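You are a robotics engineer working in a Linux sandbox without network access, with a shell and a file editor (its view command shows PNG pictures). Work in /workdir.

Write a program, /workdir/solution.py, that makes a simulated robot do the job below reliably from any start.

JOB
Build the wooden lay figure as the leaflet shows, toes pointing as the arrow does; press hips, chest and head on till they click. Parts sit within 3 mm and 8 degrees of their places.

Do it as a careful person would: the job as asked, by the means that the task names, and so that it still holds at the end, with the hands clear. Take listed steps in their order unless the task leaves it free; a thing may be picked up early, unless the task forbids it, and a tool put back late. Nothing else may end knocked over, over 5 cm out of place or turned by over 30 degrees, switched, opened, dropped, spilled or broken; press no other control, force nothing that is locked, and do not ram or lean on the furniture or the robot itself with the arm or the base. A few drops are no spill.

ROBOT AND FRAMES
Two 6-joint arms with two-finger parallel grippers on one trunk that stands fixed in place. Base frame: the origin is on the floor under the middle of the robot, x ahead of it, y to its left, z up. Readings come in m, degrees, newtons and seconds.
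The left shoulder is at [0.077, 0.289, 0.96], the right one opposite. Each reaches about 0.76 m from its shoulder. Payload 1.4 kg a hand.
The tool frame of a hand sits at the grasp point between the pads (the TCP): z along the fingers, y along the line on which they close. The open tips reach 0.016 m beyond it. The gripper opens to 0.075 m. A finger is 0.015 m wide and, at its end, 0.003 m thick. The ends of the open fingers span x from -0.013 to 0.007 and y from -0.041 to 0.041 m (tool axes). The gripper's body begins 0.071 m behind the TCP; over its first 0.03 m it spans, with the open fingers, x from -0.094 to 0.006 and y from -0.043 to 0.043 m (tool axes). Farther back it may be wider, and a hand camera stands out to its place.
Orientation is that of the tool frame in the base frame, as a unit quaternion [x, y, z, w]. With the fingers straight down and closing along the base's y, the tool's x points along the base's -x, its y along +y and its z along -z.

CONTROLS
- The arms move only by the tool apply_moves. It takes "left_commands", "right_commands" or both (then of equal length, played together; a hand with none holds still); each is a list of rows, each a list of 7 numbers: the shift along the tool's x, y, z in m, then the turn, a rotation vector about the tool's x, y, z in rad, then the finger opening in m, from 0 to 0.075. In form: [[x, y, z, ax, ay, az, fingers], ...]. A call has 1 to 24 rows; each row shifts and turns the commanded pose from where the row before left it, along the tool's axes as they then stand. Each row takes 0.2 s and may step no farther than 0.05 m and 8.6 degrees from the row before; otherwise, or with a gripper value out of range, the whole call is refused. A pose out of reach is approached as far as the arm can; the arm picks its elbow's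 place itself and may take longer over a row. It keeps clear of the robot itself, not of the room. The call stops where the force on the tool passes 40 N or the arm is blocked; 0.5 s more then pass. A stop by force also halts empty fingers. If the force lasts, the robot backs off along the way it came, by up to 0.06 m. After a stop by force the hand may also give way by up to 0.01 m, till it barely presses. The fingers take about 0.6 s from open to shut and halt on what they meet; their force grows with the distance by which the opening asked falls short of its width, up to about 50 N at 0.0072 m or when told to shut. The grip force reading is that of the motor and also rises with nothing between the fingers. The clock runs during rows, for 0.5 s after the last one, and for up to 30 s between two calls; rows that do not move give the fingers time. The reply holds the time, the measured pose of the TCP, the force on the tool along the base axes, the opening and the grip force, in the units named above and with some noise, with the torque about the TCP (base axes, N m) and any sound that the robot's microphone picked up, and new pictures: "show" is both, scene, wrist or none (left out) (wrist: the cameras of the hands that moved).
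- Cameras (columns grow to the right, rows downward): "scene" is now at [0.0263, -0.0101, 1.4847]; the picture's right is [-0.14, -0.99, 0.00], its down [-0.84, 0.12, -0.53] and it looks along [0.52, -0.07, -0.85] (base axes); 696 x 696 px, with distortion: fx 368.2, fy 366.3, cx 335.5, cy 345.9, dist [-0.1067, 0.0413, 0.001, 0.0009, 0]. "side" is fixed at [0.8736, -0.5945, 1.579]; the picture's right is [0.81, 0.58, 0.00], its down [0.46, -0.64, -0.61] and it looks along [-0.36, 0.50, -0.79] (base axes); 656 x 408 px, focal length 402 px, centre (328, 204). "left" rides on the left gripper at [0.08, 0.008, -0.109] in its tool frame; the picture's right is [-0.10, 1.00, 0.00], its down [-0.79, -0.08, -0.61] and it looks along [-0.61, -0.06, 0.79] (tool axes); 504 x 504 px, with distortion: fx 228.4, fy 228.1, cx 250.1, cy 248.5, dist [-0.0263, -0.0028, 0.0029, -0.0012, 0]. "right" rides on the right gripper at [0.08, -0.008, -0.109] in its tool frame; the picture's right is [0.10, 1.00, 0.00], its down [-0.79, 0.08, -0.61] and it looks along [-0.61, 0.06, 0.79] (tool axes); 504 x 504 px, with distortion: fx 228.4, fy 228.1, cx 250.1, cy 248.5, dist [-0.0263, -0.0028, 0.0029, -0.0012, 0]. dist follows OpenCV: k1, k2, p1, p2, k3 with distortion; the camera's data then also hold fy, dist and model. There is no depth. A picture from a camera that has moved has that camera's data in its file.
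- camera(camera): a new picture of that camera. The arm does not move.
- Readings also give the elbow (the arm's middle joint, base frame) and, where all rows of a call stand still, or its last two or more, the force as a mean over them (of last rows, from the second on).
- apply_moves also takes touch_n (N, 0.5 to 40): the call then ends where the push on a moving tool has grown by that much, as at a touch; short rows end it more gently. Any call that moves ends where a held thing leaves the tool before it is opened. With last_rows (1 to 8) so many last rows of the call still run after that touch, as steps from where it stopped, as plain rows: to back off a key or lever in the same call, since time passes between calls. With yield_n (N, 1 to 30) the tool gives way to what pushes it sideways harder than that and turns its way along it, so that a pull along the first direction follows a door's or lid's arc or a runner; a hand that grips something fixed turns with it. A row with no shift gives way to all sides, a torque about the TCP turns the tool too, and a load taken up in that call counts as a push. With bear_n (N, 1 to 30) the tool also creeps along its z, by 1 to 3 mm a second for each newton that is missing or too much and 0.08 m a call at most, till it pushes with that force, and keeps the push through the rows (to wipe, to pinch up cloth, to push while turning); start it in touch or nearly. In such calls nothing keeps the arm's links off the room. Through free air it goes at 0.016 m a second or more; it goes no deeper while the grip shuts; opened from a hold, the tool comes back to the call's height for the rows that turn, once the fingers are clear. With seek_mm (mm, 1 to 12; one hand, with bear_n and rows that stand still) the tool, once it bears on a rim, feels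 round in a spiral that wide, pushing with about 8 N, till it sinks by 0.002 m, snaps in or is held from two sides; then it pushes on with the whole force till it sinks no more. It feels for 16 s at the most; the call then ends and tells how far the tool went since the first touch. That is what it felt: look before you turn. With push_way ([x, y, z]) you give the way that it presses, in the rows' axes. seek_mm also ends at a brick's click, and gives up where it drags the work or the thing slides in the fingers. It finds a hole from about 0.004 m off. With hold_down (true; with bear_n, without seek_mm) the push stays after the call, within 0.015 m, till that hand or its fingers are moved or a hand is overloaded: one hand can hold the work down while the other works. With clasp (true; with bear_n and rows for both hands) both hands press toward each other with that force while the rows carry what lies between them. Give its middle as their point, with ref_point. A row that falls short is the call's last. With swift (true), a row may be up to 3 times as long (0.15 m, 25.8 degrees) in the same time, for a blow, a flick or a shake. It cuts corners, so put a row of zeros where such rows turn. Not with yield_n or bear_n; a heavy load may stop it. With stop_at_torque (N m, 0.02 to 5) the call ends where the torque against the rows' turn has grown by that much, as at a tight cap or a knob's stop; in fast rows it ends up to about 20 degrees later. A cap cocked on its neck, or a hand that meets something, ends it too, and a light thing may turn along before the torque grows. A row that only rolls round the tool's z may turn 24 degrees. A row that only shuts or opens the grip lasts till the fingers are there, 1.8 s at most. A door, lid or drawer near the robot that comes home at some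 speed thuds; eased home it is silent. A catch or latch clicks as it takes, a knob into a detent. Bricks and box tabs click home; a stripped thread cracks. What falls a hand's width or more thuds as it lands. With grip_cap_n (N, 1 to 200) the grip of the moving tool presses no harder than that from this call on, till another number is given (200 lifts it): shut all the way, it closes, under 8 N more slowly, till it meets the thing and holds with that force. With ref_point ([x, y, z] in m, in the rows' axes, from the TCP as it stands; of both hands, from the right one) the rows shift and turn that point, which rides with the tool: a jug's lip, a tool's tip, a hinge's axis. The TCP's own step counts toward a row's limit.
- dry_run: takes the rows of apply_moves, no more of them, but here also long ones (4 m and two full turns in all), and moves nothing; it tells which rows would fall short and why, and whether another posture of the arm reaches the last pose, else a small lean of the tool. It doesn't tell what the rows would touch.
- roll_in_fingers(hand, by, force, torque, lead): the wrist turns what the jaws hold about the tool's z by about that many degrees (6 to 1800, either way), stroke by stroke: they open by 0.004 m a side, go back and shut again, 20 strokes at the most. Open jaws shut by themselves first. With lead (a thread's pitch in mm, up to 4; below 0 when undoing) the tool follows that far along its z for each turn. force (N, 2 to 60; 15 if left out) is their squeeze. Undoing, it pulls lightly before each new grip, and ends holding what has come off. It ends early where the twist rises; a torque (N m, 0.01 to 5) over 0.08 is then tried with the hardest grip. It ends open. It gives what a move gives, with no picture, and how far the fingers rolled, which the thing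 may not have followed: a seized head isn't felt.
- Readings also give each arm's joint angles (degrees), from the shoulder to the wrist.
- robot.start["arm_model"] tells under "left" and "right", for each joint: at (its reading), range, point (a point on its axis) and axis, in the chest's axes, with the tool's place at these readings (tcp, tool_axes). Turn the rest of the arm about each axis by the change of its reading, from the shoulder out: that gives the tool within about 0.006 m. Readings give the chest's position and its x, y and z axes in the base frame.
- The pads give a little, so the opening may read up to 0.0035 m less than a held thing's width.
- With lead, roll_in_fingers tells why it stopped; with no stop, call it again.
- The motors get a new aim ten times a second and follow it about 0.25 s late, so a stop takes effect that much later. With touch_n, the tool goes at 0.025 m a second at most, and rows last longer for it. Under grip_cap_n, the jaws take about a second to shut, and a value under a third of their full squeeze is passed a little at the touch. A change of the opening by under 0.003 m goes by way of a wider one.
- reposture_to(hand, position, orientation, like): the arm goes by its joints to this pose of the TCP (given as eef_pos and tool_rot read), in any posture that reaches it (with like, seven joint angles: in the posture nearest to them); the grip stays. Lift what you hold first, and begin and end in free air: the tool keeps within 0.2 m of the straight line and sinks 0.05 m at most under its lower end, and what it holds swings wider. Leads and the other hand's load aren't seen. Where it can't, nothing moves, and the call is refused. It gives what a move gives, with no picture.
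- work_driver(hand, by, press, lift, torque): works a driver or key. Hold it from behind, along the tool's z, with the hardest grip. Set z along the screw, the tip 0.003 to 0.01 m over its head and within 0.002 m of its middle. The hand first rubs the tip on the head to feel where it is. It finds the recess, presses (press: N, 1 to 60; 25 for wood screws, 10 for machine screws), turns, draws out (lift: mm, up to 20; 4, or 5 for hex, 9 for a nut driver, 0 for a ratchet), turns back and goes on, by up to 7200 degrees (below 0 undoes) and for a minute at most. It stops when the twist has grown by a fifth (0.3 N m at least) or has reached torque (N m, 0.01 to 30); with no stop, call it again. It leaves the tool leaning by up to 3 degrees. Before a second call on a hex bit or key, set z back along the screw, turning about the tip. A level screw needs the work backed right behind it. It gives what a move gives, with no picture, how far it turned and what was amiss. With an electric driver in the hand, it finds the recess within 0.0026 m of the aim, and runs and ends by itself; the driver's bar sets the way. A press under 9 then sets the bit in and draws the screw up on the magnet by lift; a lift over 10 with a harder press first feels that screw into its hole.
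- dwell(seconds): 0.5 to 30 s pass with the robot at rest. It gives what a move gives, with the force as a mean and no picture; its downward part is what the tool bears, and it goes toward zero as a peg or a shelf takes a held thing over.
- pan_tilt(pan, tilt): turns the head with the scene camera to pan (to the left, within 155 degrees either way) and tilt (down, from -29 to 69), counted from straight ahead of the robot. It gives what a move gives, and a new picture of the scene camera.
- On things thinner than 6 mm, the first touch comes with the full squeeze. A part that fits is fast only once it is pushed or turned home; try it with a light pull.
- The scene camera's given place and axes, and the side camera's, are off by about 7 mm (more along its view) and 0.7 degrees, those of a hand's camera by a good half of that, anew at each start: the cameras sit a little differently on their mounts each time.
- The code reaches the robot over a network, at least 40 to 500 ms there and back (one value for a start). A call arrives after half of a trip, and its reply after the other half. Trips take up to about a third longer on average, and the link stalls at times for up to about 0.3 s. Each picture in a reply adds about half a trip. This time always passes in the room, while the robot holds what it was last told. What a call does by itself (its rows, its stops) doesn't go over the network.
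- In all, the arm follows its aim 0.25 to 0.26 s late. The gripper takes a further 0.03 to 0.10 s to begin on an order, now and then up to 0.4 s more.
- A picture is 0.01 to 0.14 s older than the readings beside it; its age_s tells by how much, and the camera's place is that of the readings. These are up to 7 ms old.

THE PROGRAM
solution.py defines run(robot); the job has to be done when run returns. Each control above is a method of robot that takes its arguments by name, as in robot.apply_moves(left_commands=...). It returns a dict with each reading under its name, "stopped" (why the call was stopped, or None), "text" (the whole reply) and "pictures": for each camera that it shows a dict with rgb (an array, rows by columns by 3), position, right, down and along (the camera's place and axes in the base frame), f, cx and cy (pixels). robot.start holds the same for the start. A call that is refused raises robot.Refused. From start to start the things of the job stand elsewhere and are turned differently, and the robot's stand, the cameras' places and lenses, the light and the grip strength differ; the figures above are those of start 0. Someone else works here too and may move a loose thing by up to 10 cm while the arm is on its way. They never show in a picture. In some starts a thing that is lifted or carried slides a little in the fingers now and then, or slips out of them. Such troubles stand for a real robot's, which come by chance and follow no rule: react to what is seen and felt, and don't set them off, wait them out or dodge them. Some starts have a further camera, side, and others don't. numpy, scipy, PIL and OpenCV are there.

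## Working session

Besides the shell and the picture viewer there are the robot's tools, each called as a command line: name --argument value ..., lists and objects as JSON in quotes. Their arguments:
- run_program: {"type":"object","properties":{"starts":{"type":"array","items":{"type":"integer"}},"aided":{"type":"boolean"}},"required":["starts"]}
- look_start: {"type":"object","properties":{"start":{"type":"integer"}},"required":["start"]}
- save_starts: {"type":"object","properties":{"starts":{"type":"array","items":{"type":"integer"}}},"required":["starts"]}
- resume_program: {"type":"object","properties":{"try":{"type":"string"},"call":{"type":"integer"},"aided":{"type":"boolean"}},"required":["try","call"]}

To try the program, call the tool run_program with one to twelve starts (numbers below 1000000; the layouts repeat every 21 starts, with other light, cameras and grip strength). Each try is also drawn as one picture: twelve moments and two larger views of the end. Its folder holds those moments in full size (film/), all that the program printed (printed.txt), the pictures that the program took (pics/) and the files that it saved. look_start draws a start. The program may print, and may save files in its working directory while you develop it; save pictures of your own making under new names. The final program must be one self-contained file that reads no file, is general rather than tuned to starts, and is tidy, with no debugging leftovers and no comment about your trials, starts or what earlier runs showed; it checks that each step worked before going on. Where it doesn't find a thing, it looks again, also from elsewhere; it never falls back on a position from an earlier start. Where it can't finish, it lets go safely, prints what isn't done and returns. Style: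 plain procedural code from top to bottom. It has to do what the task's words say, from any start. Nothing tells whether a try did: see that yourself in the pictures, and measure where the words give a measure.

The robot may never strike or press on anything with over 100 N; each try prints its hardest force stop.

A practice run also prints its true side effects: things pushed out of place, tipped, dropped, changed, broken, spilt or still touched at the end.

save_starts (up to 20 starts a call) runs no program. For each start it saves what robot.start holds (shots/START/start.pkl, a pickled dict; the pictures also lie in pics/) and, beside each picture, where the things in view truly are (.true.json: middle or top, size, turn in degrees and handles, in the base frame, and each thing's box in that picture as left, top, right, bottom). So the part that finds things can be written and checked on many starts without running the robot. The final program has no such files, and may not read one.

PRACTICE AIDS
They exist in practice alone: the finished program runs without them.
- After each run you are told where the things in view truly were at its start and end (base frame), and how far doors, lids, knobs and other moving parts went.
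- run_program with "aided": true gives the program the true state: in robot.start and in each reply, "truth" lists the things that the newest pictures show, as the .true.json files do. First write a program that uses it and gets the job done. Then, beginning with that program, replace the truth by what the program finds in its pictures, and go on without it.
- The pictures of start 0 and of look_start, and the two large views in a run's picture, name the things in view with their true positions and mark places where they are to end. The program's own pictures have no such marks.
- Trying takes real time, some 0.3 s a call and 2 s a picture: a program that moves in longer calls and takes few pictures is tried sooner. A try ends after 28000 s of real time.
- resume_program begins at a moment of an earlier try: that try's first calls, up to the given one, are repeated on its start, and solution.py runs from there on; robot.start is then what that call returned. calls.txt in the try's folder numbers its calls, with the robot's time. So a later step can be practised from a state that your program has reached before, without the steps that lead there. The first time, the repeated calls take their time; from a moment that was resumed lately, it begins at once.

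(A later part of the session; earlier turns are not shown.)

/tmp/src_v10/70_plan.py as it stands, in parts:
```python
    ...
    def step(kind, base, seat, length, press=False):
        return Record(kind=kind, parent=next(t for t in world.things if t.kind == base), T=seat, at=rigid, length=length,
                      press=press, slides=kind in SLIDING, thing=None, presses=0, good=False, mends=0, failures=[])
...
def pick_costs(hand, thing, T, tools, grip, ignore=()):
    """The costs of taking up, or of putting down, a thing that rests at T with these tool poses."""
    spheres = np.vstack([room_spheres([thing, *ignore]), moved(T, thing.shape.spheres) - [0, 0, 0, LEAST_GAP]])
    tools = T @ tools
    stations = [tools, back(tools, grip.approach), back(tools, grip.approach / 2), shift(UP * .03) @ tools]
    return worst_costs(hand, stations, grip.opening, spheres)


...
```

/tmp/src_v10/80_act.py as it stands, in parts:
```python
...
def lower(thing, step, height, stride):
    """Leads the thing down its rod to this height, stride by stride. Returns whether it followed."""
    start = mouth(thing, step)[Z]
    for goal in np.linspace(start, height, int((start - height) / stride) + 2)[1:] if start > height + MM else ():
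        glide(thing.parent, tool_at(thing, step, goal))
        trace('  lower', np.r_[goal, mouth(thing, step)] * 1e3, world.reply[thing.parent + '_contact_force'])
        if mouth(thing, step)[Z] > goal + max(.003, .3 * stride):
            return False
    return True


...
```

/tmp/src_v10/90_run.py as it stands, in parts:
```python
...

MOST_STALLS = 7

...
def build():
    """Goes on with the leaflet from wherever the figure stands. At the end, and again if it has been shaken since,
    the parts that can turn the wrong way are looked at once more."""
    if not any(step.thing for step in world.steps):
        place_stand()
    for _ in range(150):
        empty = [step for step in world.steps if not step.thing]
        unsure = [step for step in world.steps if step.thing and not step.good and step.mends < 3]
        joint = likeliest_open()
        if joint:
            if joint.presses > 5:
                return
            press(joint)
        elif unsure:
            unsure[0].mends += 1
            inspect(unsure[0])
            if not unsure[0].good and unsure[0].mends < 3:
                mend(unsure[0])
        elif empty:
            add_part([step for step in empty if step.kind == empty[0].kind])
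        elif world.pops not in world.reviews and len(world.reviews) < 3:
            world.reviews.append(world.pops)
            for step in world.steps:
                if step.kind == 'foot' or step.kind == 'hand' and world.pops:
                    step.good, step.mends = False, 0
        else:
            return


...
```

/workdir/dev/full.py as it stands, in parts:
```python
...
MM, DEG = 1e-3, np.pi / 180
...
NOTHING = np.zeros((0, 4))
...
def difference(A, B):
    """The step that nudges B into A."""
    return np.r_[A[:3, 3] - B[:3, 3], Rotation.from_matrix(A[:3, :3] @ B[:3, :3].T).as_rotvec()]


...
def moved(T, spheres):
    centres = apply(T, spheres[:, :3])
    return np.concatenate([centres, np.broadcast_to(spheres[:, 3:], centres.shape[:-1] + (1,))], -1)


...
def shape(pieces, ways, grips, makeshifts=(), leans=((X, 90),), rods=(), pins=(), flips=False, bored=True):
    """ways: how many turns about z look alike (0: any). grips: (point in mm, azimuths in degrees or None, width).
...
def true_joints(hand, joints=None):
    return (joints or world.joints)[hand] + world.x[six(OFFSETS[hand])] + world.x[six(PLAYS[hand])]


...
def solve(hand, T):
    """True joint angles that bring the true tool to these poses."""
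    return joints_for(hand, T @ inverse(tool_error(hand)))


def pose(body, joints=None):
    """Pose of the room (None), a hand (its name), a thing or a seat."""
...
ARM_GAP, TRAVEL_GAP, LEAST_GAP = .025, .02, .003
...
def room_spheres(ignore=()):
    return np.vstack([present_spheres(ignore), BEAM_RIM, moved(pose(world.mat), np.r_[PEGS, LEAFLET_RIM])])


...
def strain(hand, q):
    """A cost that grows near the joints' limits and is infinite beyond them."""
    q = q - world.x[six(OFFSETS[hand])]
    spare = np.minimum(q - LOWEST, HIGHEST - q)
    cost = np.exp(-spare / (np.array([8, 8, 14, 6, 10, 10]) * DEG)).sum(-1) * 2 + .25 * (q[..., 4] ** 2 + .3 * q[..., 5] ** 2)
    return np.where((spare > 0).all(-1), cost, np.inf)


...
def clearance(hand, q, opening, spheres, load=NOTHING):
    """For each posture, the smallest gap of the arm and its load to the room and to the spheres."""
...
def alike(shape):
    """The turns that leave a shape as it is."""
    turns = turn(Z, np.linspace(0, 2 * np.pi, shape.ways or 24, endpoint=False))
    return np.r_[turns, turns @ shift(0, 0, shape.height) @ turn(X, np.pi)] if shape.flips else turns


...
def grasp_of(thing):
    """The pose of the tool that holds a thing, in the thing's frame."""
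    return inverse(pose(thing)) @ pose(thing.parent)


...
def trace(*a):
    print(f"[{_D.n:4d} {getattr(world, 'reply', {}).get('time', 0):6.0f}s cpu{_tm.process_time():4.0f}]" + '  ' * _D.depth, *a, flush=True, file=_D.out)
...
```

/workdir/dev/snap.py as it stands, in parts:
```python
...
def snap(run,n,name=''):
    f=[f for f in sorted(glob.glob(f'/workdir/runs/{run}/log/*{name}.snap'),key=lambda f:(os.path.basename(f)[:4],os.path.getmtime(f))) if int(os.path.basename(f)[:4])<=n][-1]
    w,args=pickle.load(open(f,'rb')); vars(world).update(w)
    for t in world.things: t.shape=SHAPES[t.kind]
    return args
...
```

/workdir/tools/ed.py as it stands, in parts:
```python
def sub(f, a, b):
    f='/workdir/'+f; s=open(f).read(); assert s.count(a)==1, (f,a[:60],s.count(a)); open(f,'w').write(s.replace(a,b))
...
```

View /workdir/runs/037_start79/film.png

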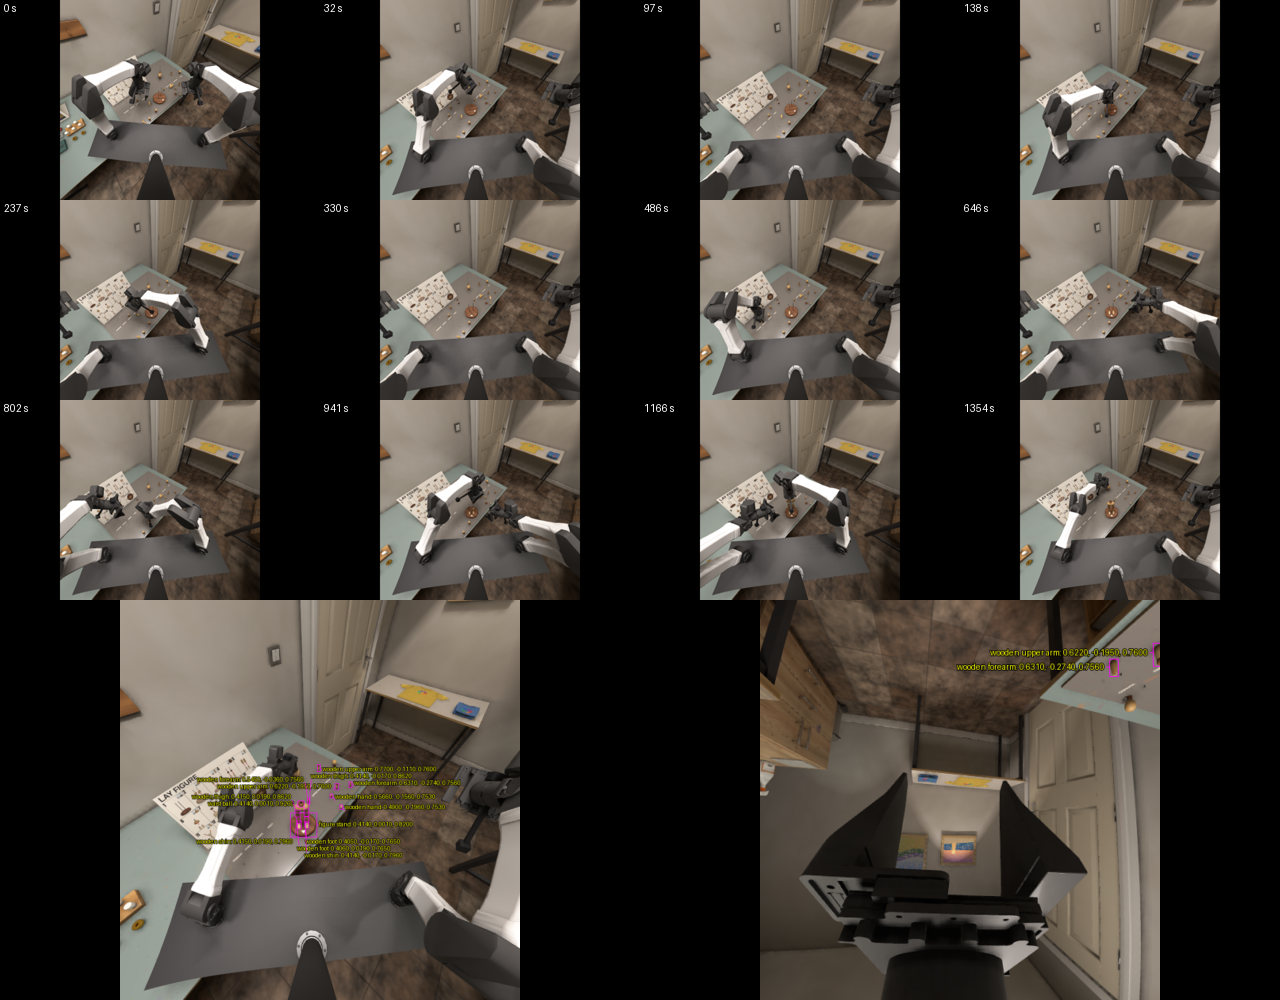

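```bash
cd /workdir && sed -n 354,361p runs/037_start79/log/trace.txt | cut -c1-150; cat src/60_space.py | sed -n 1,133p; cd /tmp/rp; cat > /tmp/aw.py <<'E'
import sys,re; sys.path.insert(0,'/workdir/dev')
from snap import *
import full
full.trace=lambda *a:None
for f in sorted(glob.glob('/workdir/runs/03[47]*/log/trace.txt')):
    L=open(f).read().split('\n'); run=f.split('/')[-3]
    for i,l in enumerate(L):
        if 'too awkwardly' in l and re.search(r'\]\s+(put_down|thread)',L[i-1]):
            n=int(l[1:5]); name='put_down' if 'put_down' in L[i-1] else 'thread'
            thing,rest=snap(run,n,name); hand=thing.parent; g=grasp_of(thing); move=thing.move
            d=difference(g,move.hold)
            q=true_joints(hand)[None]
            own=clearance(hand,q,move.opening,moved(pose(thing),thing.shape.spheres)-[0,0,0,LEAST_GAP],) 
            print(run,n,name,thing.kind,'grasp diff',d[:3]*1e3,d[3:]/DEG,'own gap',own*1e3, end=' ')
            if name=='put_down':
                tools=rest@alike(thing.shape)@g; s=strain(hand,solve(hand,tools)); k=s.argmin(); q=solve(hand,tools[k])[None]
                print('strain',s.min(),'room gap',clearance(hand,q,move.opening,room_spheres([thing]))*1e3,'own there',clearance(hand,q,move.opening,moved(rest,thing.shape.spheres)-[0,0,0,LEAST_GAP])*1e3,'none',clearance(hand,q,move.opening,NOTHING)*1e3)
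            else: print()
E
OMP_NUM_THREADS=1 timeout 200 python /tmp/aw.py
```

```text
[ 493   1311s cpu 128]   pick chest@[0.717, 0.03, 0.738] lean0 left cost 10.5 tilt 62 REST
[ 496   1331s cpu 128]       fit l chest 69/0.99
[ 499   1338s cpu 128]       fit l chest 77/0.88
[ 500   1342s cpu 128]       miss [-2.51 -1.12 -0.68]
[ 501   1344s cpu 128]       miss [-0.45  2.15  0.  ]
[ 502   1346s cpu 128]       miss [-1.16 -0.17  0.72]
[ 506   1354s cpu 129]       fit l chest 80/0.95 open 3.8
[ 506   1354s cpu 129]   put_down chest@[0.708, 0.032, 0.75] lean2 


# ---------------------------------------------------------------------------------------------------- free space

PEGS = np.array([(x, y, 3, 3) for x, y in [(-95, 340), (-175, 340), (-95, 210), (-175, 210), (-167, -332)]
                 + [(-67, -140 - 50 * i) for i in range(6)]]) * MM
LEAFLET_RIM = np.vstack([chain(LEAFLET[0][a], LEAFLET[0][b], .006, .012) for a, b in ((0, 4), (4, 5), (5, 1))])
BEAM, POST = slab((740, -200, 165, -415, 415), (905, -200, 165, -415, 415)), slab((900, -60, 60, -60, 60), (1550, -60, 60, -60, 60))
BEAM_RIM = chain((.157, -.22, .897), (.157, .22, .897), .011, .015)
ARM_GAP, TRAVEL_GAP, LEAST_GAP = .025, .02, .003
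ATTEMPTS = [(TRAVEL_GAP, .2, 0, 9), (TRAVEL_GAP, .15, 25, .2), (.015, .1, 40, .22), (.01, .03, 60, .25), (.006, 0, 90, .3)]
HOME = {h: joints_for(h, shift(SHOULDER[h]) @ turn(Z, SIDE[h] * 35 * DEG) @ shift(.25, 0, .14) @ aimed(0, 45 * DEG)) for h in HANDS}


def room_spheres(ignore=()):
    return np.vstack([present_spheres(ignore), BEAM_RIM, moved(pose(world.mat), np.r_[PEGS, LEAFLET_RIM])])


def arm_at(hand, q, opening):
    """An arm at one or more postures, as spheres that include the gap that the other arm has to keep."""
    return arm_spheres(hand, true_frames(hand, q), opening).reshape(-1, 4) + [0, 0, 0, ARM_GAP]


def strain(hand, q):
    """A cost that grows near the joints' limits and is infinite beyond them."""
    q = q - world.x[six(OFFSETS[hand])]
    spare = np.minimum(q - LOWEST, HIGHEST - q)
    cost = np.exp(-spare / (np.array([8, 8, 14, 6, 10, 10]) * DEG)).sum(-1) * 2 + .25 * (q[..., 4] ** 2 + .3 * q[..., 5] ** 2)
    return np.where((spare > 0).all(-1), cost, np.inf)


def outside(piece, points):
    planes = piece[1].astype(np.float32)
    return (planes[:, :3] @ points.reshape(-1, 3).T.astype(np.float32) + planes[:, 3:]).max(0).reshape(points.shape[:-1])


def table_gap(points):
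    """How far points lie from the leaflet and the robot's beam, and above the table and any lost thing that may stand on it."""
    unseen = max([0] + [t.shape.spheres[:, Z].max() for t in lost()])
    return np.min([points[..., Z] - level(points) - unseen, outside(BEAM, points),
                   outside(LEAFLET, apply(inverse(pose(world.mat)), points))], axis=0)


def clearance(hand, q, opening, spheres, load=NOTHING):
    """For each posture, the smallest gap of the arm and its load to the room and to the spheres."""
    if len(q) > 300:
        return np.concatenate([clearance(hand, some, opening, spheres, load) for some in np.array_split(q, 2)])
    F = true_frames(hand, q)
    cargo = moved(F[:, -1], load)
    coarse = np.concatenate([arm_spheres(hand, F, opening)[:, :-8], cargo], 1)
    gap = (norm(coarse[..., :3] - SHOULDER[hand]) - coarse[..., 3]).min(1) - .08
    for piece, leeway in (POST, 0), (BEAM, .015):
        gap = np.minimum(gap, (outside(piece, coarse[..., :3]) - coarse[..., 3]).min(1) + leeway)
    gap = np.minimum(gap, (table_gap(cargo[..., :3]) - cargo[..., 3]).min(1, initial=.05))
    for link, pieces in [(6, hand_pieces(hand, opening))] + [(i, [piece]) for i, piece in ARM_PIECES]:
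        corners = np.vstack([c for c, _ in pieces])
        allowance = np.select([corners[:, Z] > 0, corners[:, X] < -.08], [3.5, -12], -4) * MM if link == 6 else (link == 1) - 4 * MM
        gap = np.minimum(gap, (table_gap(apply(F[:, link], corners)) + allowance).min(1))
        corners = np.r_[corners, load[:, :3]] if link == 6 else corners
        middle, half = (corners.max(0) + corners.min(0)) / 2, np.ptp(corners, axis=0) / 2
        centres = apply(F[:, link], middle)
        squares = np.square(centres).sum(1)[:, None] - 2 * centres @ spheres[:, :3].T + np.square(spheres[:, :3]).sum(1)
        n, m = np.nonzero(squares < np.square(norm(half) + spheres[:, 3] + .03))
        local = np.einsum('ni,nij->nj', spheres[m, :3] - F[n, link, :3, 3], F[n, link, :3, :3])
        near = (abs(local - middle) - half).max(1, initial=-1) < spheres[m, 3] + .04
        n, local, radii = n[near], local[near], spheres[m[near], 3]
        gaps = [(planes[:, :3] @ local.T + planes[:, 3:]).max(0) for _, planes in pieces]
        gaps += [norm(local - s[:3]) - s[3] for s in load if link == 6]
        np.minimum.at(gap, n, np.min(gaps, axis=0) - radii)
    return gap


def sweep_length(a, b):
    """Roughly how far the farthest part of an arm travels between postures."""
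    return norm((a - b) * [.55, .55, .45, .25, .19, .13])


def by_ways(hand, ends, count):
    """Postures that a way between two others may pass through: some regular ones and so many at random."""
    tools = true_frames(hand, ends)[:, -1]
    inward = unit((SHOULDER[hand] - tools[:, :3, 3]) * [1, 1, 0])
    poses = [shift(UP * up + inward * back) @ tools @ shift(0, 0, -out)
             for up, back, out in grid([0, .05, .12, .2], [0, .1, .2], [0, .06])[1:]]
    poses += [shift(SHOULDER[hand]) @ turn(Z, swing * DEG) @ shift(r, 0, z) @ aimed(0, 45 * DEG)[None]
              for swing, r, z in grid(np.arange(-75, 76, 15), [.26, .38], [-.03, .08, .2])]
    steps = (world.random.normal(size=(count, 6)) + np.r_[UP, 0, 0, 0]) * spread(90, 20) * np.linspace(.2, 1, count)[:, None]
    poses += [[nudged(tool, step) for tool in tools] for step in steps]
    vias = np.vstack([solve(hand, np.vstack(poses)), HOME[hand]])
    return vias[np.isfinite(strain(hand, vias))]


def shortest_way(lengths, passable):
    """The shortest way from node 0 to node 1, trying out only the edges that it would use; None if there is none."""
    checked = set()
    for _ in range(300):
        total, before = dijkstra(lengths, indices=0, return_predecessors=True)
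        if not np.isfinite(total[1]):
            break
        path = [1]
        while path[0]:
            path.insert(0, before[path[0]])
        for a, b in [edge for edge in zip(path, path[1:]) if edge not in checked]:
            if not passable(a, b):
                lengths[a, b] = lengths[b, a] = np.inf
                break
            checked.add((a, b))
        else:
            return path[1:]


def route(hand, goal, opening):
    """Postures by which the arm reaches the goal, as clear of everything as may be."""
    thing, other = held(hand), OTHER[hand]
    load = moved(inverse(pose(hand)) @ pose(thing), thing.shape.spheres) if thing else NOTHING
    spheres = np.vstack([room_spheres([thing]), arm_at(other, true_joints(other), world.opening[other])])
    ends = np.array([true_joints(hand), goal])
    end_gaps = clearance(hand, ends, opening, spheres, load)

    def clear(q):
        wanted = np.minimum((end_gaps + growth * sweep_length(q[:, None], ends)).min(1) - 2 * MM, gap)
        return clearance(hand, q, opening, spheres, load) > wanted

    def passable(a, b):
        return clear(np.linspace(nodes[a], nodes[b], int(sweep_length(nodes[a], nodes[b]) / .012) + 2)).all()
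    for gap, growth, count, longest in ATTEMPTS:
        vias = by_ways(hand, ends, count)
        nodes = np.r_[ends, vias[clear(vias)]]
        off_mat = ~on_mat(true_frames(hand, nodes)[:, -1, :3, 3]) * (.3 if thing else 0)
        lengths = sweep_length(nodes[:, None], nodes)
        path = shortest_way(np.where(lengths < longest, lengths + .05 + off_mat + off_mat[:, None], np.inf), passable)
        if path:
            return nodes[path]
    raise NoWay(f'the {hand} arm has no free way')
034_start52 516 put_down waist grasp diff [ 0.68  1.45 -0.32] [-3.27  4.68 -0.67] own gap [14.05] strain 0.037368287597640645 room gap [2.66] own there [2.66] none [2.66]
034_start54 590 put_down forearm grasp diff [-0.2  -0.79  0.42] [7.45 0.09 0.17] own gap [12.09] strain 0.07343268579614706 room gap [5.6] own there [5.6] none [5.6]
034_start56 476 put_down waist grasp diff [-0.46 -0.6  -3.32] [ 1.85 -4.98 -0.15] own gap [14.02] strain 0.020696200931362447 room gap [4.1] own there [4.1] none [4.1]
034_start58 146 put_down foot grasp diff [-0.17  1.2  -1.32] [-3.59 -0.7   0.3 ] own gap [12.47] strain 0.0987159375959561 room gap [4.89] own there [4.89] none [4.89]
037_start66 54 put_down foot grasp diff [-0.13  0.76  0.21] [ 3.65 -1.57 -0.03] own gap [12.32] strain 0.06129382298222443 room gap [3.83] own there [3.83] none [3.83]
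037_start73 531 put_down waist grasp diff [-0.44 -0.12 -0.51] [-3.46 -1.31  0.18] own gap [13.88] strain 0.03962396444750246 room gap [3.55] own there [3.55] none [3.55]
037_start78 484 put_down knee grasp diff [ 0.33  0.49 -1.49] [-0.9   0.    0.45] own gap [13.6] strain 0.0338887218300771 room gap [5.22] own there [5.22] none [5.22]
037_start79 186 put_down foot grasp diff [-0.14  1.29 -1.52] [-3.19 -0.55 -0.18] own gap [12.42] strain 0.10118317151256978 room gap [4.68] own there [4.68] none [4.68]
037_start79 506 put_down chest grasp diff [-0.33 -0.11  0.72] [0.06 0.08 2.03] own gap [2.79] strain 0.3605981886195819 room gap [27.84] own there [2.79] none [27.84]
```

```bash
cd /workdir && for s in 64 65 66 67 68 69 70 72 73 78 80; do echo "== $s"; awk '/thread hand/{f=1} f' runs/037_start$s/log/trace.txt | grep "inspect\|seated\|] mend\|pop\|snap\|CAUGHT" | sed 's/ *[0-9]*s cpu *[0-9]*\]//; s/  */ /g; s/seat \[[0-9.]*, \([-0-9.]*\),.*/\1/; s/seated [a-z]* //' | tr '\n' ';' | cut -c1-900; echo; done; echo; grep -B6 "heard: pop" runs/037_start67/log/trace.txt runs/037_start72/log/trace.txt -h | sed 's/  */ /g' | cut -c1-130 | head -40
```

```text
== 64
[ 999 [-0.65 -6.14];[ 999 inspect hand -0.077;[1007 [-0.73 -1. ];[1071 [-0.33 5.2 ];[1071 inspect hand 0.069;[1079 [-1.05 -0.44];[1079 inspect foot 0.013;[1085 [-0.52 0.74];[1085 inspect foot -0.023;[1092 [-0.67 0.3 ];

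== 65
[ 867 [-0.89 0.24];[ 867 inspect hand -0.069;[ 875 [-0.73 -0.37];[ 920 ['heard: pop'] None;[ 926 [-0.76 -1.82];[ 935 ['heard: snap'] None;[ 939 inspect hand 0.077;[ 947 [-0.92 -7.05];[ 947 mend hand 0.077;[ 958 ['heard: pop'] None;[ 982 ['heard: snap'] None;[ 986 inspect hand 0.078;[ 994 [ -1.05 -15.65];[ 994 mend hand 0.077;[1009 [-0.97 -5.55];[1009 inspect hand 0.077;[1016 [-0.42 -7.16];[1016 inspect foot -0.015;[1021 [-0.29 0.11];[1021 inspect foot 0.02;[1026 [0.15 1.8 ];[1026 inspect hand -0.07;[1034 [-1.09 -1.07];[1034 inspect hand 0.077;[1042 [-0.42 -6.05];

== 66
[ 694 [-0.35 -4.35];[ 694 inspect hand -0.078;[ 702 [-0.42 -3.73];[ 753 [-1.32 -1.84];[ 753 inspect hand 0.068;[ 761 [-0.55 3.5 ];[ 761 inspect foot -0.024;[ 766 [0.09 0.75];[ 766 inspect foot 0.013;[ 773 [ 0.35 -0.83];

== 67
[ 722 [-0.51 -1.07];[ 722 inspect hand -0.057;[ 730 [-0.83 2.95];[ 760 ['heard: pop'] None;[ 763 [-0.58 11.4 ];[ 772 ['heard: snap'] None;[ 773 ['heard: pop'] None;[ 784 ['heard: snap'] None;[ 788 inspect hand 0.09;[ 796 [-1.19 5.2 ];[ 796 inspect foot -0.0;[ 801 [-0.09 -1.94];[ 801 inspect foot 0.035;[ 806 [ 0.03 -0.05];[ 806 inspect hand -0.057;[ 814 [-0.89 3.25];[ 814 inspect hand 0.089;[ 822 [-1.21 4.48];

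== 68
[ 718 [-0.02 -2.5 ];[ 718 inspect hand -0.066;[ 726 [-0.35 -2.29];[ 776 [0.03 6.2 ];[ 776 inspect hand 0.08;[ 784 [-0.71 3.17];[ 784 inspect foot 0.025;[ 790 [-0.58 2.44];[ 790 inspect foot -0.012;[ 797 [-0.3 2.7];

== 69
[ 860 [-0.88 -0.56];[ 860 inspect hand -0.067;[ 868 [-0.87 -4.33];[ 919 [-0.38 0.9 ];[ 919 inspect hand 0.079;[ 927 [-0.83 1.88];[ 927 inspect foot -0.012;[ 932 [-0.12 -0.97];[ 932 inspect foot 0.024;[ 938 [ 0.21 -1.79];

== 70
[ 675 [ 0.33 -4.67];[ 675 inspect hand -0.078;[ 683 [-0.62 -0.08];[ 738 [-0.15 1.65];[ 738 inspect hand 0.068;[ 746 [-0.5 3.65];[ 746 inspect foot -0.023;[ 752 [0.08 4.22];[ 752 inspect foot 0.013;[ 758 [0.16 0.65];

== 72
[ 736 ['heard: pop'] None;[ 752 ['heard: snap'] None;[ 756 inspect hand -0.082;[ 764 [ -0.19 -13.16];[ 764 mend hand -0.082;[ 775 ['heard: pop'] None;[ 787 ['heard: snap'] None;[ 791 inspect hand -0.08;[ 799 [-0.45 0.47];[ 843 ['heard: pop'] None;[ 860 [-1.25 7.48];[ 871 ['heard: snap'] None;[ 875 inspect hand 0.066;[ 883 [-0.76 12.5 ];[ 883 mend hand 0.066;[ 896 inspect hand 0.066;[ 903 [-1.09 4.49];[ 903 inspect foot -0.025;[ 908 [-0.03 -1.98];[ 908 inspect foot 0.011;[ 914 [0.12 0.91];[ 914 inspect hand -0.081;[ 923 [-0.81 -2.55];[ 923 inspect hand 0.065;[ 931 [-0.81 3.79];

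== 73
[ 910 [-0.12 -5.95];[ 910 inspect hand -0.075;[ 918 [-0.56 -0.57];[ 975 [-0.61 0.73];[ 975 inspect hand 0.071;[ 983 [-0.92 -0.68];[ 983 inspect foot 0.016;[ 989 [-0.63 1.02];[ 989 inspect foot -0.02;[ 996 [-0.23 0.51];

== 78
[1193 [ -1.8 -33.06];[1193 inspect hand 0.07;[1201 [-0.84 -8.94];[1201 mend hand 0.069;[1216 inspect hand 0.07;[1223 [-0.26 7.63];[1223 mend hand 0.07;[1238 [-0.62 -0.39];[1238 inspect hand 0.07;[1245 [-0.58 -0.8 ];[1276 [-0.32 -2.67];[1276 inspect hand -0.076;[1284 [-0.51 -4.02];[1284 inspect foot 0.015;[1289 [-0.02 3.1 ];[1289 inspect foot -0.021;[1294 [-0.46 -2.11];

== 80
[ 786 [-0.69 0.38];[ 786 inspect hand 0.068;[ 794 [-0.73 -4.16];[ 826 [-0.52 -0.07];[ 826 inspect hand -0.077;[ 834 [-0.87 3.98];[ 834 inspect foot -0.022;[ 839 [ 0.15 -2.7 ];[ 839 inspect foot 0.013;[ 845 [-0.25 -0.85];


[ 756 1857s cpu 163] lower [10.46 -1.18 0.34 12.32] [0.9, 0.0, -0.1]
[ 757 1859s cpu 163] lower [ 6.23 -0.51 -0.96 8.55] [-0.2, -0.2, 1.8]
[ 758 1862s cpu 163] lower [2. 0.01 0.21 2.44] [0.1, 0.0, 0.3]
[ 759 1862s cpu 163] fit l+r hand 36/0.89 stand 0/0.00 hips 508/0.98 chest 500/0.98 head 87/1.00 open 16.6
[ 759 1862s cpu 163] mouth [ 0.58 0.29 -8.15]
[ 759 1862s cpu 163] seat hand@[0.429, 0.091, 1.054] lean27 hand seat [0.429, 0.089, 1.052] 
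[ 760 1862s cpu 163] ['heard: pop'] None
--
[ 763 1870s cpu 165] press hips seat [0.422, 0.017, 0.89]
[ 763 1870s cpu 165] press with left [ 0.07 270. 65. 8.95]
[ 767 1881s cpu 166] fit l stand 21/1.00 hips 153/0.97 chest 102/0.98 head 14/1.00
[ 769 1885s cpu 166] fit l stand 13/1.00 hips 114/0.97 chest 61/0.98 head 0/0.00
[ 772 1891s cpu 166] ['heard: snap'] None
[ 772 1894s cpu 166] press 0 [ 0.51 -1.48 -0.06] [0. 0. 0.] [0.5, -2.6, 2.2]
[ 773 1894s cpu 166] ['heard: pop'] None
--
[ 730 2008s cpu 142] aim [-0.87 0.23 3.54] [0. 0. 0.]
[ 731 2010s cpu 142] aim [1.52 1.63 6.78] [0. 0. 0.]
[ 732 2012s cpu 142] aim [1.88 0.08 4.88] [0. 0. 0.]
[ 733 2014s cpu 142] aim [ 0.52 -0.32 3.89] [0. 0. 0.]
[ 734 2017s cpu 142] lower [10.6 0.02 0.06 8.75] [2.8, -0.3, 1.1]
[ 735 2019s cpu 142] lower [ 6.3 -0.55 -0.12 4.62] [1.5, 0.1, 1.0]
[ 736 2019s cpu 142] ['heard: pop'] None
--
[ 764 2105s cpu 148] fit l+r hand 54/0.98 stand 10/1.00
[ 764 2105s cpu 148] seated hand [ -0.19 -13.16]
[ 764 2105s cpu 148] mend hand seat [0.418, -0.082, 1.052]
[ 768 2122s cpu 148] fit r stand 50/1.00 hips 85/0.99 chest 79/0.99 head 12/1.00
[ 771 2129s cpu 148] fit r stand 45/1.00 hips 107/0.97 chest 104/0.97 head 13/1.00
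[ 772 2133s cpu 148] miss [-0.56 -0.38 1.35]
[ 775 2136s cpu 149] ['heard: pop'] None
--
[ 833 2315s cpu 161] fit l hand 23/1.00 open 11.8
[ 833 2315s cpu 161] thread hand@[0.367, 0.157, 0.767] lean0 hand seat [0.413, 0.065, 1.052]
[ 836 2326s cpu 162] fit l+r hand 29/1.00 stand 17/1.00 hips 332/0.94 chest 272/0.93 head 48/1.00 open 11.8
[ 840 2335s cpu 163] fit l+r hand 24/1.00 stand 17/1.00 hips 318/0.95 chest 254/0.94 head 42/0.95 open 11.8
[ 841 2339s cpu 163] aim [ 0.16 -0.05 5.18] [-0. 0. 0.]
[ 842 2341s cpu 163] lower [11.45 0.59 -0.88 12.37] [3.0, 0.4, 3.7]
[ 843 2341s cpu 163] ['heard: pop'] None
```

```bash
cd /workdir && grep -v " fit \|miss\|stock \|aim \|lower" runs/037_start78/log/trace.txt | sed -n '/stand@.*hips@/,$p' | sed 's/ *[0-9]*s cpu *[0-9]*\]//; s/  */ /g' | cut -c1-110 | head -120
```

```text
[ 44 stand@[0.6, -0.011, 0.739] lean0 hips@[0.44, -0.328, 0.739] lean0 waist@[0.571, -0.403, 0.739] lean0 ches
[ 44 left [ 0.69 -0.05 -0.41 -0.95 0.46 -0.04] [ 2.14 -1.43 0.83]
[ 44 right [-0.06 -0.65 0.12 -2.22 -0.04 -0.28] [2.27 2.99 2.01]
[ 84 SETBACK the foot cannot be found
[ 84 SETBACK the foot cannot be found
[ 84 CAUGHT the foot cannot be found
[ 84 recover
[ 116 found foot [44.5 39.94 73.9 ] [1. 0.32 0.36] True
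[ 121 found foot [44.55 39.81 73.9 ] [1. 0.06 0.3 ] False
[ 123 place_stand
[ 123 pick knee@[0.479, 0.039, 0.739] lean0 left cost 4.0 tilt 0 REST
[ 133 put_down knee@[0.477, 0.04, 0.76] lean1 
[ 140 pick shin@[0.413, 0.03, 0.739] lean0 right cost 0.6 tilt 22 REST
[ 151 put_down shin@[0.412, 0.03, 0.762] lean1 
[ 158 stand to [ 0.47 -0. 0.74] 0.6382428446993613
[ 158 pick stand@[0.602, -0.012, 0.739] lean0 right cost 0.6 tilt 52 REST
[ 170 put_down stand@[0.594, -0.019, 0.753] lean2 
[ 177 pick foot@[0.444, 0.396, 0.739] lean0 left cost 3.4 tilt 22
[ 188 thread foot@[0.443, 0.394, 0.764] lean6 foot seat [0.464, 0.013, 0.759]
[ 199 mouth [ 0.53 0.16 -9.51]
[ 199 seat foot@[0.464, 0.012, 0.893] lean0 foot seat [0.464, 0.013, 0.759] 
[ 202 ['heard: thud'] None
[ 204 seated foot [-0.59 4.29]
[ 204 inspect foot seat [0.464, 0.013, 0.759]
[ 210 seated foot [-0.77 4.3 ]
[ 210 mend foot seat [0.464, 0.013, 0.759]
[ 221 seat foot@[0.464, 0.014, 0.759] lean1 foot seat [0.464, 0.013, 0.759] 
[ 224 seated foot [ 0.53 -0.72]
[ 224 pick foot@[0.597, 0.186, 0.739] lean0 left cost 12.1 tilt 22 REST
[ 236 put_down foot@[0.593, 0.188, 0.759] lean2 
[ 243 pick foot@[0.544, 0.251, 0.739] lean0 left cost 3.4 tilt 49
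[ 253 thread foot@[0.547, 0.253, 0.763] lean2 foot seat [0.466, -0.023, 0.759]
[ 264 mouth [ 0.1 0.58 -0.98]
[ 275 mouth [-0.01 1.05 -1.65]
[ 285 mouth [ 0.07 0.92 -0.67]
[ 295 mouth [ 0.68 0.63 -0.75]
[ 307 mouth [-0.07 -0.15 -7.72]
[ 307 seat foot@[0.465, -0.023, 0.894] lean0 foot seat [0.465, -0.023, 0.759] 
[ 310 ['heard: thud'] None
[ 312 seated foot [-0.26 -1.45]
[ 312 pick shin@[0.499, 0.41, 0.733] lean0 left cost 0.8 tilt 45
[ 323 thread shin@[0.499, 0.404, 0.761] lean2 shin seat [0.464, 0.013, 0.772]
[ 336 mouth [-0.48 -0.07 -9.23]
[ 336 seat shin@[0.464, 0.013, 0.893] lean1 shin seat [0.464, 0.013, 0.772] 
[ 344 seated shin [-0.75 -0. ]
[ 344 pick shin@[0.501, -0.199, 0.739] lean0 right cost 0.8 tilt 45
[ 355 thread shin@[0.503, -0.198, 0.764] lean3 shin seat [0.465, -0.023, 0.772]
[ 365 mouth [-0.29 0.56 0.36]
[ 376 mouth [ 0.08 0.34 -8.4 ]
[ 376 seat shin@[0.465, -0.023, 0.893] lean0 shin seat [0.465, -0.023, 0.772] 
[ 384 seated shin [ 0.08 -0. ]
[ 384 pick knee@[0.461, 0.279, 0.738] lean0 left cost 3.8 tilt 30
[ 395 thread knee@[0.461, 0.279, 0.765] lean1 knee seat [0.465, 0.013, 0.821]
[ 396 [] stopped in row 10 (left hand): the held thing left the tool; the commanded pose is now the measured o
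[ 396 SETBACK the knee slipped out of the fingers
[ 396 SETBACK the knee slipped out of the fingers
[ 396 CAUGHT the knee slipped out of the fingers
[ 396 recover
[ 399 found knee [45.5 23.87 74.26] [0.72 0.14 0.14] True
[ 403 found knee [46.59 23.81 74.7 ] [-0.04 0.2 0.23] True
[ 405 pick knee@[0.615, 0.076, 0.738] lean0 right cost 4.6 tilt 49
[ 418 thread knee@[0.609, 0.073, 0.757] lean1 knee seat [0.465, 0.013, 0.821]
[ 428 mouth [-0.64 0.8 -4.27]
[ 428 seat knee@[0.466, 0.014, 0.898] lean1 knee seat [0.465, 0.013, 0.821] 
[ 430 SETBACK the knee jams on its rod
[ 430 SETBACK the knee jams on its rod
[ 430 SETBACK the knee jams on its rod
[ 430 CAUGHT the knee jams on its rod
[ 430 recover
[ 433 set_aside knee@[0.466, 0.013, 0.92] lean1
[ 433 put_down knee@[0.466, 0.013, 0.92] lean1 
[ 444 pick knee@[0.482, 0.14, 0.739] lean0 right cost 3.3 tilt 52
[ 457 thread knee@[0.478, 0.135, 0.753] lean3 knee seat [0.464, 0.013, 0.821]
[ 467 mouth [-0.91 0.41 -6.21]
[ 467 seat knee@[0.456, 0.015, 0.896] lean1 knee seat [0.456, 0.014, 0.821] 
[ 473 seated knee [0.02 0. ]
[ 473 pick knee@[0.465, 0.237, 0.747] lean95 left cost 11.1 tilt 45 REST
[ 484 put_down knee@[0.467, 0.238, 0.775] lean95 
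[ 484 SETBACK the knee is held too awkwardly
[ 484 SETBACK the knee is held too awkwardly
[ 484 CAUGHT the knee is held too awkwardly
[ 484 recover
[ 484 set_aside knee@[0.467, 0.238, 0.775] lean95
[ 484 put_down knee@[0.467, 0.238, 0.775] lean95 
[ 495 pick knee@[0.466, 0.287, 0.743] lean45 left cost 9.3 tilt 0 REST
[ 505 put_down knee@[0.467, 0.287, 0.77] lean46 
[ 512 take_stock
[ 514 found knee [45.94 27.78 73.9 ] [1. 0.02 0.11] True
[ 518 found knee [46. 27.85 73.9 ] [1. 0.03 0.17] False
[ 518 pick knee@[0.46, 0.279, 0.739] lean0 left cost 3.4 tilt 52
[ 528 thread knee@[0.462, 0.28, 0.765] lean1 knee seat [0.46, -0.021, 0.821]
[ 538 mouth [ 1.54 0.69 -3.4 ]
[ 549 mouth [ 1.78 1. -2.36]
[ 560 mouth [ 0.39 0.33 -1.28]
[ 570 mouth [-0.37 0.88 -0.61]
[ 582 mouth [-0.34 0.66 -0.7 ]
[ 593 mouth [ 1.11 -0.99 -5.05]
[ 593 seat knee@[0.461, -0.023, 0.897] lean0 knee seat [0.46, -0.022, 0.821] 
[ 599 seated knee [-0.82 -0. ]
[ 599 pick thigh@[0.507, 0.193, 0.739] lean0 left cost 0.5 tilt 30
[ 610 thread thigh@[0.507, 0.194, 0.763] lean1 thigh seat [0.456, 0.014, 0.835]
[ 621 mouth [-0.02 -0.03 -7.55]
[ 621 seat thigh@[0.456, 0.014, 0.894] lean0 thigh seat [0.456, 0.014, 0.835] 
[ 627 seated thigh [-0.97 -0. ]
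[ 627 pick thigh@[0.432, 0.186, 0.739] lean0 right cost 0.6 tilt 45
[ 639 thread thigh@[0.432, 0.185, 0.759] lean1 thigh seat [0.46, -0.021, 0.835]
[ 648 mouth [-0.07 0.39 4.47]
[ 659 mouth [-0.04 0.27 -8.72]
[ 659 seat thigh@[0.461, -0.022, 0.893] lean0 thigh seat [0.46, -0.022, 0.835] 
[ 665 seated thigh [-0.76 0. ]
[ 665 pick hips@[0.442, -0.328, 0.739] lean0 right cost 2.5 tilt 22
[ 676 thread hips@[0.44, -0.328, 0.765] lean1 hips seat [0.459, -0.004, 0.889]
[ 687 mouth [ -0.11 -0.4 -10.25]
[ 687 seat hips@[0.458, -0.003, 0.892] lean0 hips seat [0.459, -0.003, 0.889] 
[ 691 seated hips [ 1.39 -0.33]
[ 691 press hips seat [0.459, -0.003, 0.889]
[ 691 press with right [ 0.01 90. 25. 2.74]
[ 699 press 0 [1.15 0.16 0.32] [0. 0. 0.] [0.5, 1.1, 1.5]
[ 700 ['heard: snap'] None
[ 700 press 1 [ 1.09 0.28 -0.55] [-0.69 -0.1 0. ] [-1.8, -1.7, 1.4]
```

```bash
cd /workdir && python - <<'E'
import sys; sys.path.insert(0,'tools')
from ed import *
sub('src/70_plan.py', """    spheres = np.vstack([room_spheres([thing, *ignore]), moved(T, thing.shape.spheres) - [0, 0, 0, LEAST_GAP]])
""", """    own = NOTHING if thing.state == 'held' else moved(T, thing.shape.spheres) - [0, 0, 0, LEAST_GAP]
    spheres = np.vstack([room_spheres([thing, *ignore]), own])
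""")
sub('src/80_act.py', "goal + max(.003, .3 * stride)", "goal + min(.55 * stride, .0075)")
sub('src/90_run.py', "MOST_STALLS = 7", "MOST_STALLS, MOST_INSPECTIONS = 7, 4")
sub('src/90_run.py', "not step.good and step.mends < 3]", "not step.good and step.mends < MOST_INSPECTIONS]")
sub('src/90_run.py', "unsure[0].mends < 3:", "unsure[0].mends < MOST_INSPECTIONS:")
E
sed -i 's/\.mends/.inspections/g; s/mends=0/inspections=0/' src/*.py
python tools/build.py; cd /tmp/rp; cat > /tmp/pd.py <<'E'
import sys; sys.path.insert(0,'/workdir/dev')
from snap import *
thing,rest=snap('037_start79',506,'put_down')
print(pick_costs(thing.parent, thing, rest, alike(thing.shape) @ grasp_of(thing), thing.move))
E
OMP_NUM_THREADS=1 python /tmp/pd.py; cd /workdir; python tools/build.py final; grep -n "trace\|_D\b\|pickle\|open(" solution.py; python -m pyflakes solution.py 2>&1 | head; wc solution.py; awk 'length>130' solution.py | wc -l; grep -n "#" solution.py | grep -v "# -----" ; cat src/30_arm.py src/55_mat.py | head -130; rm -rf /tmp/src_v11; cp -r src /tmp/src_v11; cp solution.py /tmp/solution_v11.py
```

```text
[0.64  inf]
1943:def likeliest_open():
2191:        joint = likeliest_open()
python3.13: No module named pyflakes
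  2271  15005 113822 solution.py
16
128:# Each part's frame has its origin at the mouth of its bore and z along the bore. The figure faces -y.
305:# The state holds each arm's joint offsets, joint plays and tool error, each camera's mount, and a small step
306:# for each thing, counted in the axes of what carries it: the room, a hand or another thing.

# ---------------------------------------------------------------------------------------------------- the arms

SHOULDER = {h: np.array([.06, .3 * SIDE[h], .96]) for h in HANDS}
LINKS = [shift(0, 0, 0), shift(.02, 0, 0), shift(0, 0, .264), shift(-.06, 0, .2449), shift(0, 0, .074), shift(0, 0, 0)]
AXES = (Z, Y, Y, Y, X, Z)
TOOL = np.array([.0439, 0, .1663])
LOWEST, HIGHEST = np.array([-140, -85, 18, -88, -88, -118]) * DEG, np.array([140, 100, 170, 88, 88, 118]) * DEG
STIFFNESS = np.array([80., 80., 80., 10., 10., 10.])
LENS = {h: np.array([.08, .008 * SIDE[h], -.109]) for h in HANDS}
WIDEST = .075


def frames(hand, q):
    """Poses of the six joints and, last, of the tool."""
    T, out = shift(SHOULDER[hand]), []
    for j in range(6):
        T = T @ LINKS[j] @ turn(AXES[j], q[..., j])
        out.append(T)
    return np.stack(out + [T @ shift(TOOL)], -3)


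def joint_twists(F):
    """For each joint, the velocity of the base frame's origin and the spin that it gives the tool."""
    spin = F[range(6), :3, AXES]
    return np.c_[np.cross(F[:6, :3, 3], spin), spin].T


def joints_for(hand, T):
    """Joint angles for tool poses; where the arm is too short, it is stretched beyond its limit."""
    wrist = T[..., :3, 3] - T[..., :3, :3] @ TOOL - SHOULDER[hand]
    swing = heading(wrist)
    M = turn(Z, -swing) @ T
    pitch = wrap(np.arctan2(M[..., 0, 2], M[..., 2, 2]) - np.pi / 2) + np.pi / 2
    upper, fore, bend = LINKS[2][Z, 3], norm(LINKS[3][:3, 3]), np.arctan2(-LINKS[3][X, 3], LINKS[3][Z, 3])
    r = norm(wrist[..., :2]) - LINKS[1][X, 3] - LINKS[4][Z, 3] * np.sin(pitch)
    z = wrist[..., Z] - LINKS[4][Z, 3] * np.cos(pitch)
    cosine = (r * r + z * z - upper ** 2 - fore ** 2) / (2 * upper * fore)
    elbow = np.arccos(np.clip(cosine, -1, 1))
    lift = np.arctan2(r, z) - np.arctan2(fore * np.sin(elbow), upper + fore * np.cos(elbow))
    return np.stack([swing, lift, elbow + bend, pitch - lift - elbow - bend, -np.arcsin(np.clip(M[..., 1, 2], -1, 1)),
                     np.arctan2(M[..., 1, 0], M[..., 1, 1])], -1)


def aimed(azimuth, tilt):
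    """Tool orientation with the fingers tilted from straight down toward an azimuth, closing horizontally."""
    return turn(Z, azimuth) @ turn(Y, np.pi - tilt)


def slab(*sections, bevels=SIX_SIDES):
    """A convex piece from sections (z, x from, x to, y from, y to) in mm; returns its corners and planes."""
    corners = np.array([(x, y, z) for z, x0, x1, y0, y1 in sections for x in (x0, x1) for y in (y0, y1)]) * MM
    return corners, facets(corners, bevels)


FINGER = [slab((16, -5.5, 5.5, 0, 3), (2, -17, 6, 0, 5.5), bevels=unit(grid([-1, 0, 1], [-1, 0, 1], [.45, 1.3]))),
          slab((2, -17, 6, 0, 5.5), (-42, -53, 6, 0, 24)),
          slab((-42, -53, 6, 0, 24), (-64, -76, 7, 0, 28), (-72, -90, 7, 0, 28))]
HAND_BODY = [slab((-66, -94, 7, -48, 48), (-102, -94, 7, -48, 48)), slab((-100, -76, -12, -32, 32), (-200, -76, -12, -32, 32))]
CAMERA = {h: [slab(*[(z, x0, x1, 8 * SIDE[h] - 14, 8 * SIDE[h] + 14) for z, x0, x1 in
                     ((-100, 84, 88), (-116, 64, 101), (-123, 66, 104), (-139, 80, 84))]),
              slab((-104, 0, 75, -10, 10), (-128, 0, 85, -10, 10))] for h in HANDS}


def hand_pieces(hand, opening, camera=True):
    """The convex pieces (corners, planes) of a gripper in its tool frame."""
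    pieces = []
    for s in (-1, 1):
        for corners, planes in FINGER:
            planes = planes * [1, s, 1, 1]
            planes[:, 3] -= planes[:, Y] * s * opening / 2
            pieces.append((corners * [1, s, 1] + [0, s * opening / 2, 0], planes))
    return pieces + HAND_BODY + (CAMERA[hand] if camera else [])


ARM_PIECES = [(1, slab((-40, -42, 42, -50, 50), (300, -42, 42, -50, 50))),
              (2, slab((-40, -60, 40, -42, 42), (30, -100, 40, -42, 42), (280, -95, -25, -42, 42))),
              (3, slab((-35, -42, 42, -45, 45), (112, -42, 42, -45, 45))),
              (3, slab(*[(z, -95, -35, -y, y) for z, y in ((35, 15), (58, 31), (87, 31), (105, 13))]))]


def arm_spheres(hand, F, opening):
    """An arm with the joint poses F as coarse spheres, from the fingers back to the shoulder."""
    side = [[(-.001, s * opening / 2, .008, .01), (-.009, s * (opening / 2 + .006), -.012, .017),
             (-.018, s * (opening / 2 + .01), -.04, .03), (-.016, s * .035, -.078, .035), (-.07, s * .035, -.078, .035)]
            for s in (-1, 1)]
    local = [(6, np.vstack(side)), (6, chain(LENS[hand] + [.007, 0, -.01], (0, 0, -.11), .022, .03)),
             (6, chain((-.044, 0, -.1), (-.044, 0, -.16), .04, .04)), (3, np.array([(0, 0, .074, .055), (-.065, 0, .07, .044), (0, 0, 0, .055)])),
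             (2, chain((-.06, 0, .245), (-.03, 0, .02), .055, .05)), (1, chain((0, 0, .264), (0, 0, 0), .06, .06))]
    return np.concatenate([moved(F[..., i, :, :], spheres) for i, spheres in local], -2)

# ---------------------------------------------------------------------------------------------------- the mat

def top_view(views, images, frame, xs, ys):
    """The mean of the images, laid out on a level grid; NaN where no view shows it."""
    points = apply(frame, grid(xs, ys, [0]))
    total, count = np.zeros((2, len(points)))
    for view, image in zip(views, images):
        shown = visible(view, points, .006)
        total += shown * sample(image, project(view, points)[0])
        count += shown
    return (total / np.where(count, count, np.nan)).reshape(len(xs), len(ys))


def find_mat(views, guess, yaws, span, cell):
    """Finds the grey mat by its edges against the greener table. Returns its pose and how plain the edges were."""
    greens = [np.subtract(*cv2.split(tones(v))[1::-1]) for v in views]
    (a, b), n, best = np.round(MAT_SIZE / 2 / cell).astype(int), int(span / cell), (-np.inf, guess)
    xs, ys = np.arange(-a - n - 2, a + n + 3) * cell, np.arange(-b - n - 2, b + n + 3) * cell
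    for yaw in yaws:
        frame = guess @ turn(Z, yaw)
        green = top_view(views, greens, frame, xs, ys)
        along_x, along_y = (np.nan_to_num(np.clip(np.roll(green, -1, k) + np.roll(green, -2, k) - np.roll(green, 1, k)
                                                  - np.roll(green, 2, k), -.25, .25)) for k in (X, Y))
        ends, sides = cv2.blur(along_x, (2 * b + 1, 1)), cv2.blur(along_y, (1, 2 * a + 1))
        score = np.roll(sides, -b, Y) - np.roll(sides, b, Y) + np.roll(ends, -a, X)
        score = score[a + 2:-a - 2, b + 2:-b - 2]
        i, j = np.unravel_index(score.argmax(), score.shape)
        best = max(best, (score.max(), frame @ shift((i - n) * cell, (j - n) * cell, 0)), key=lambda b: b[0])
    return best[::-1]


def on_mat(points, margin=0.):
    return (abs(apply(inverse(pose(world.mat)), points)[..., :2]) < MAT_SIZE / 2 + margin).all(-1)


def level(points):
    return np.where(on_mat(points), MAT_TOP, TABLE_TOP)
```

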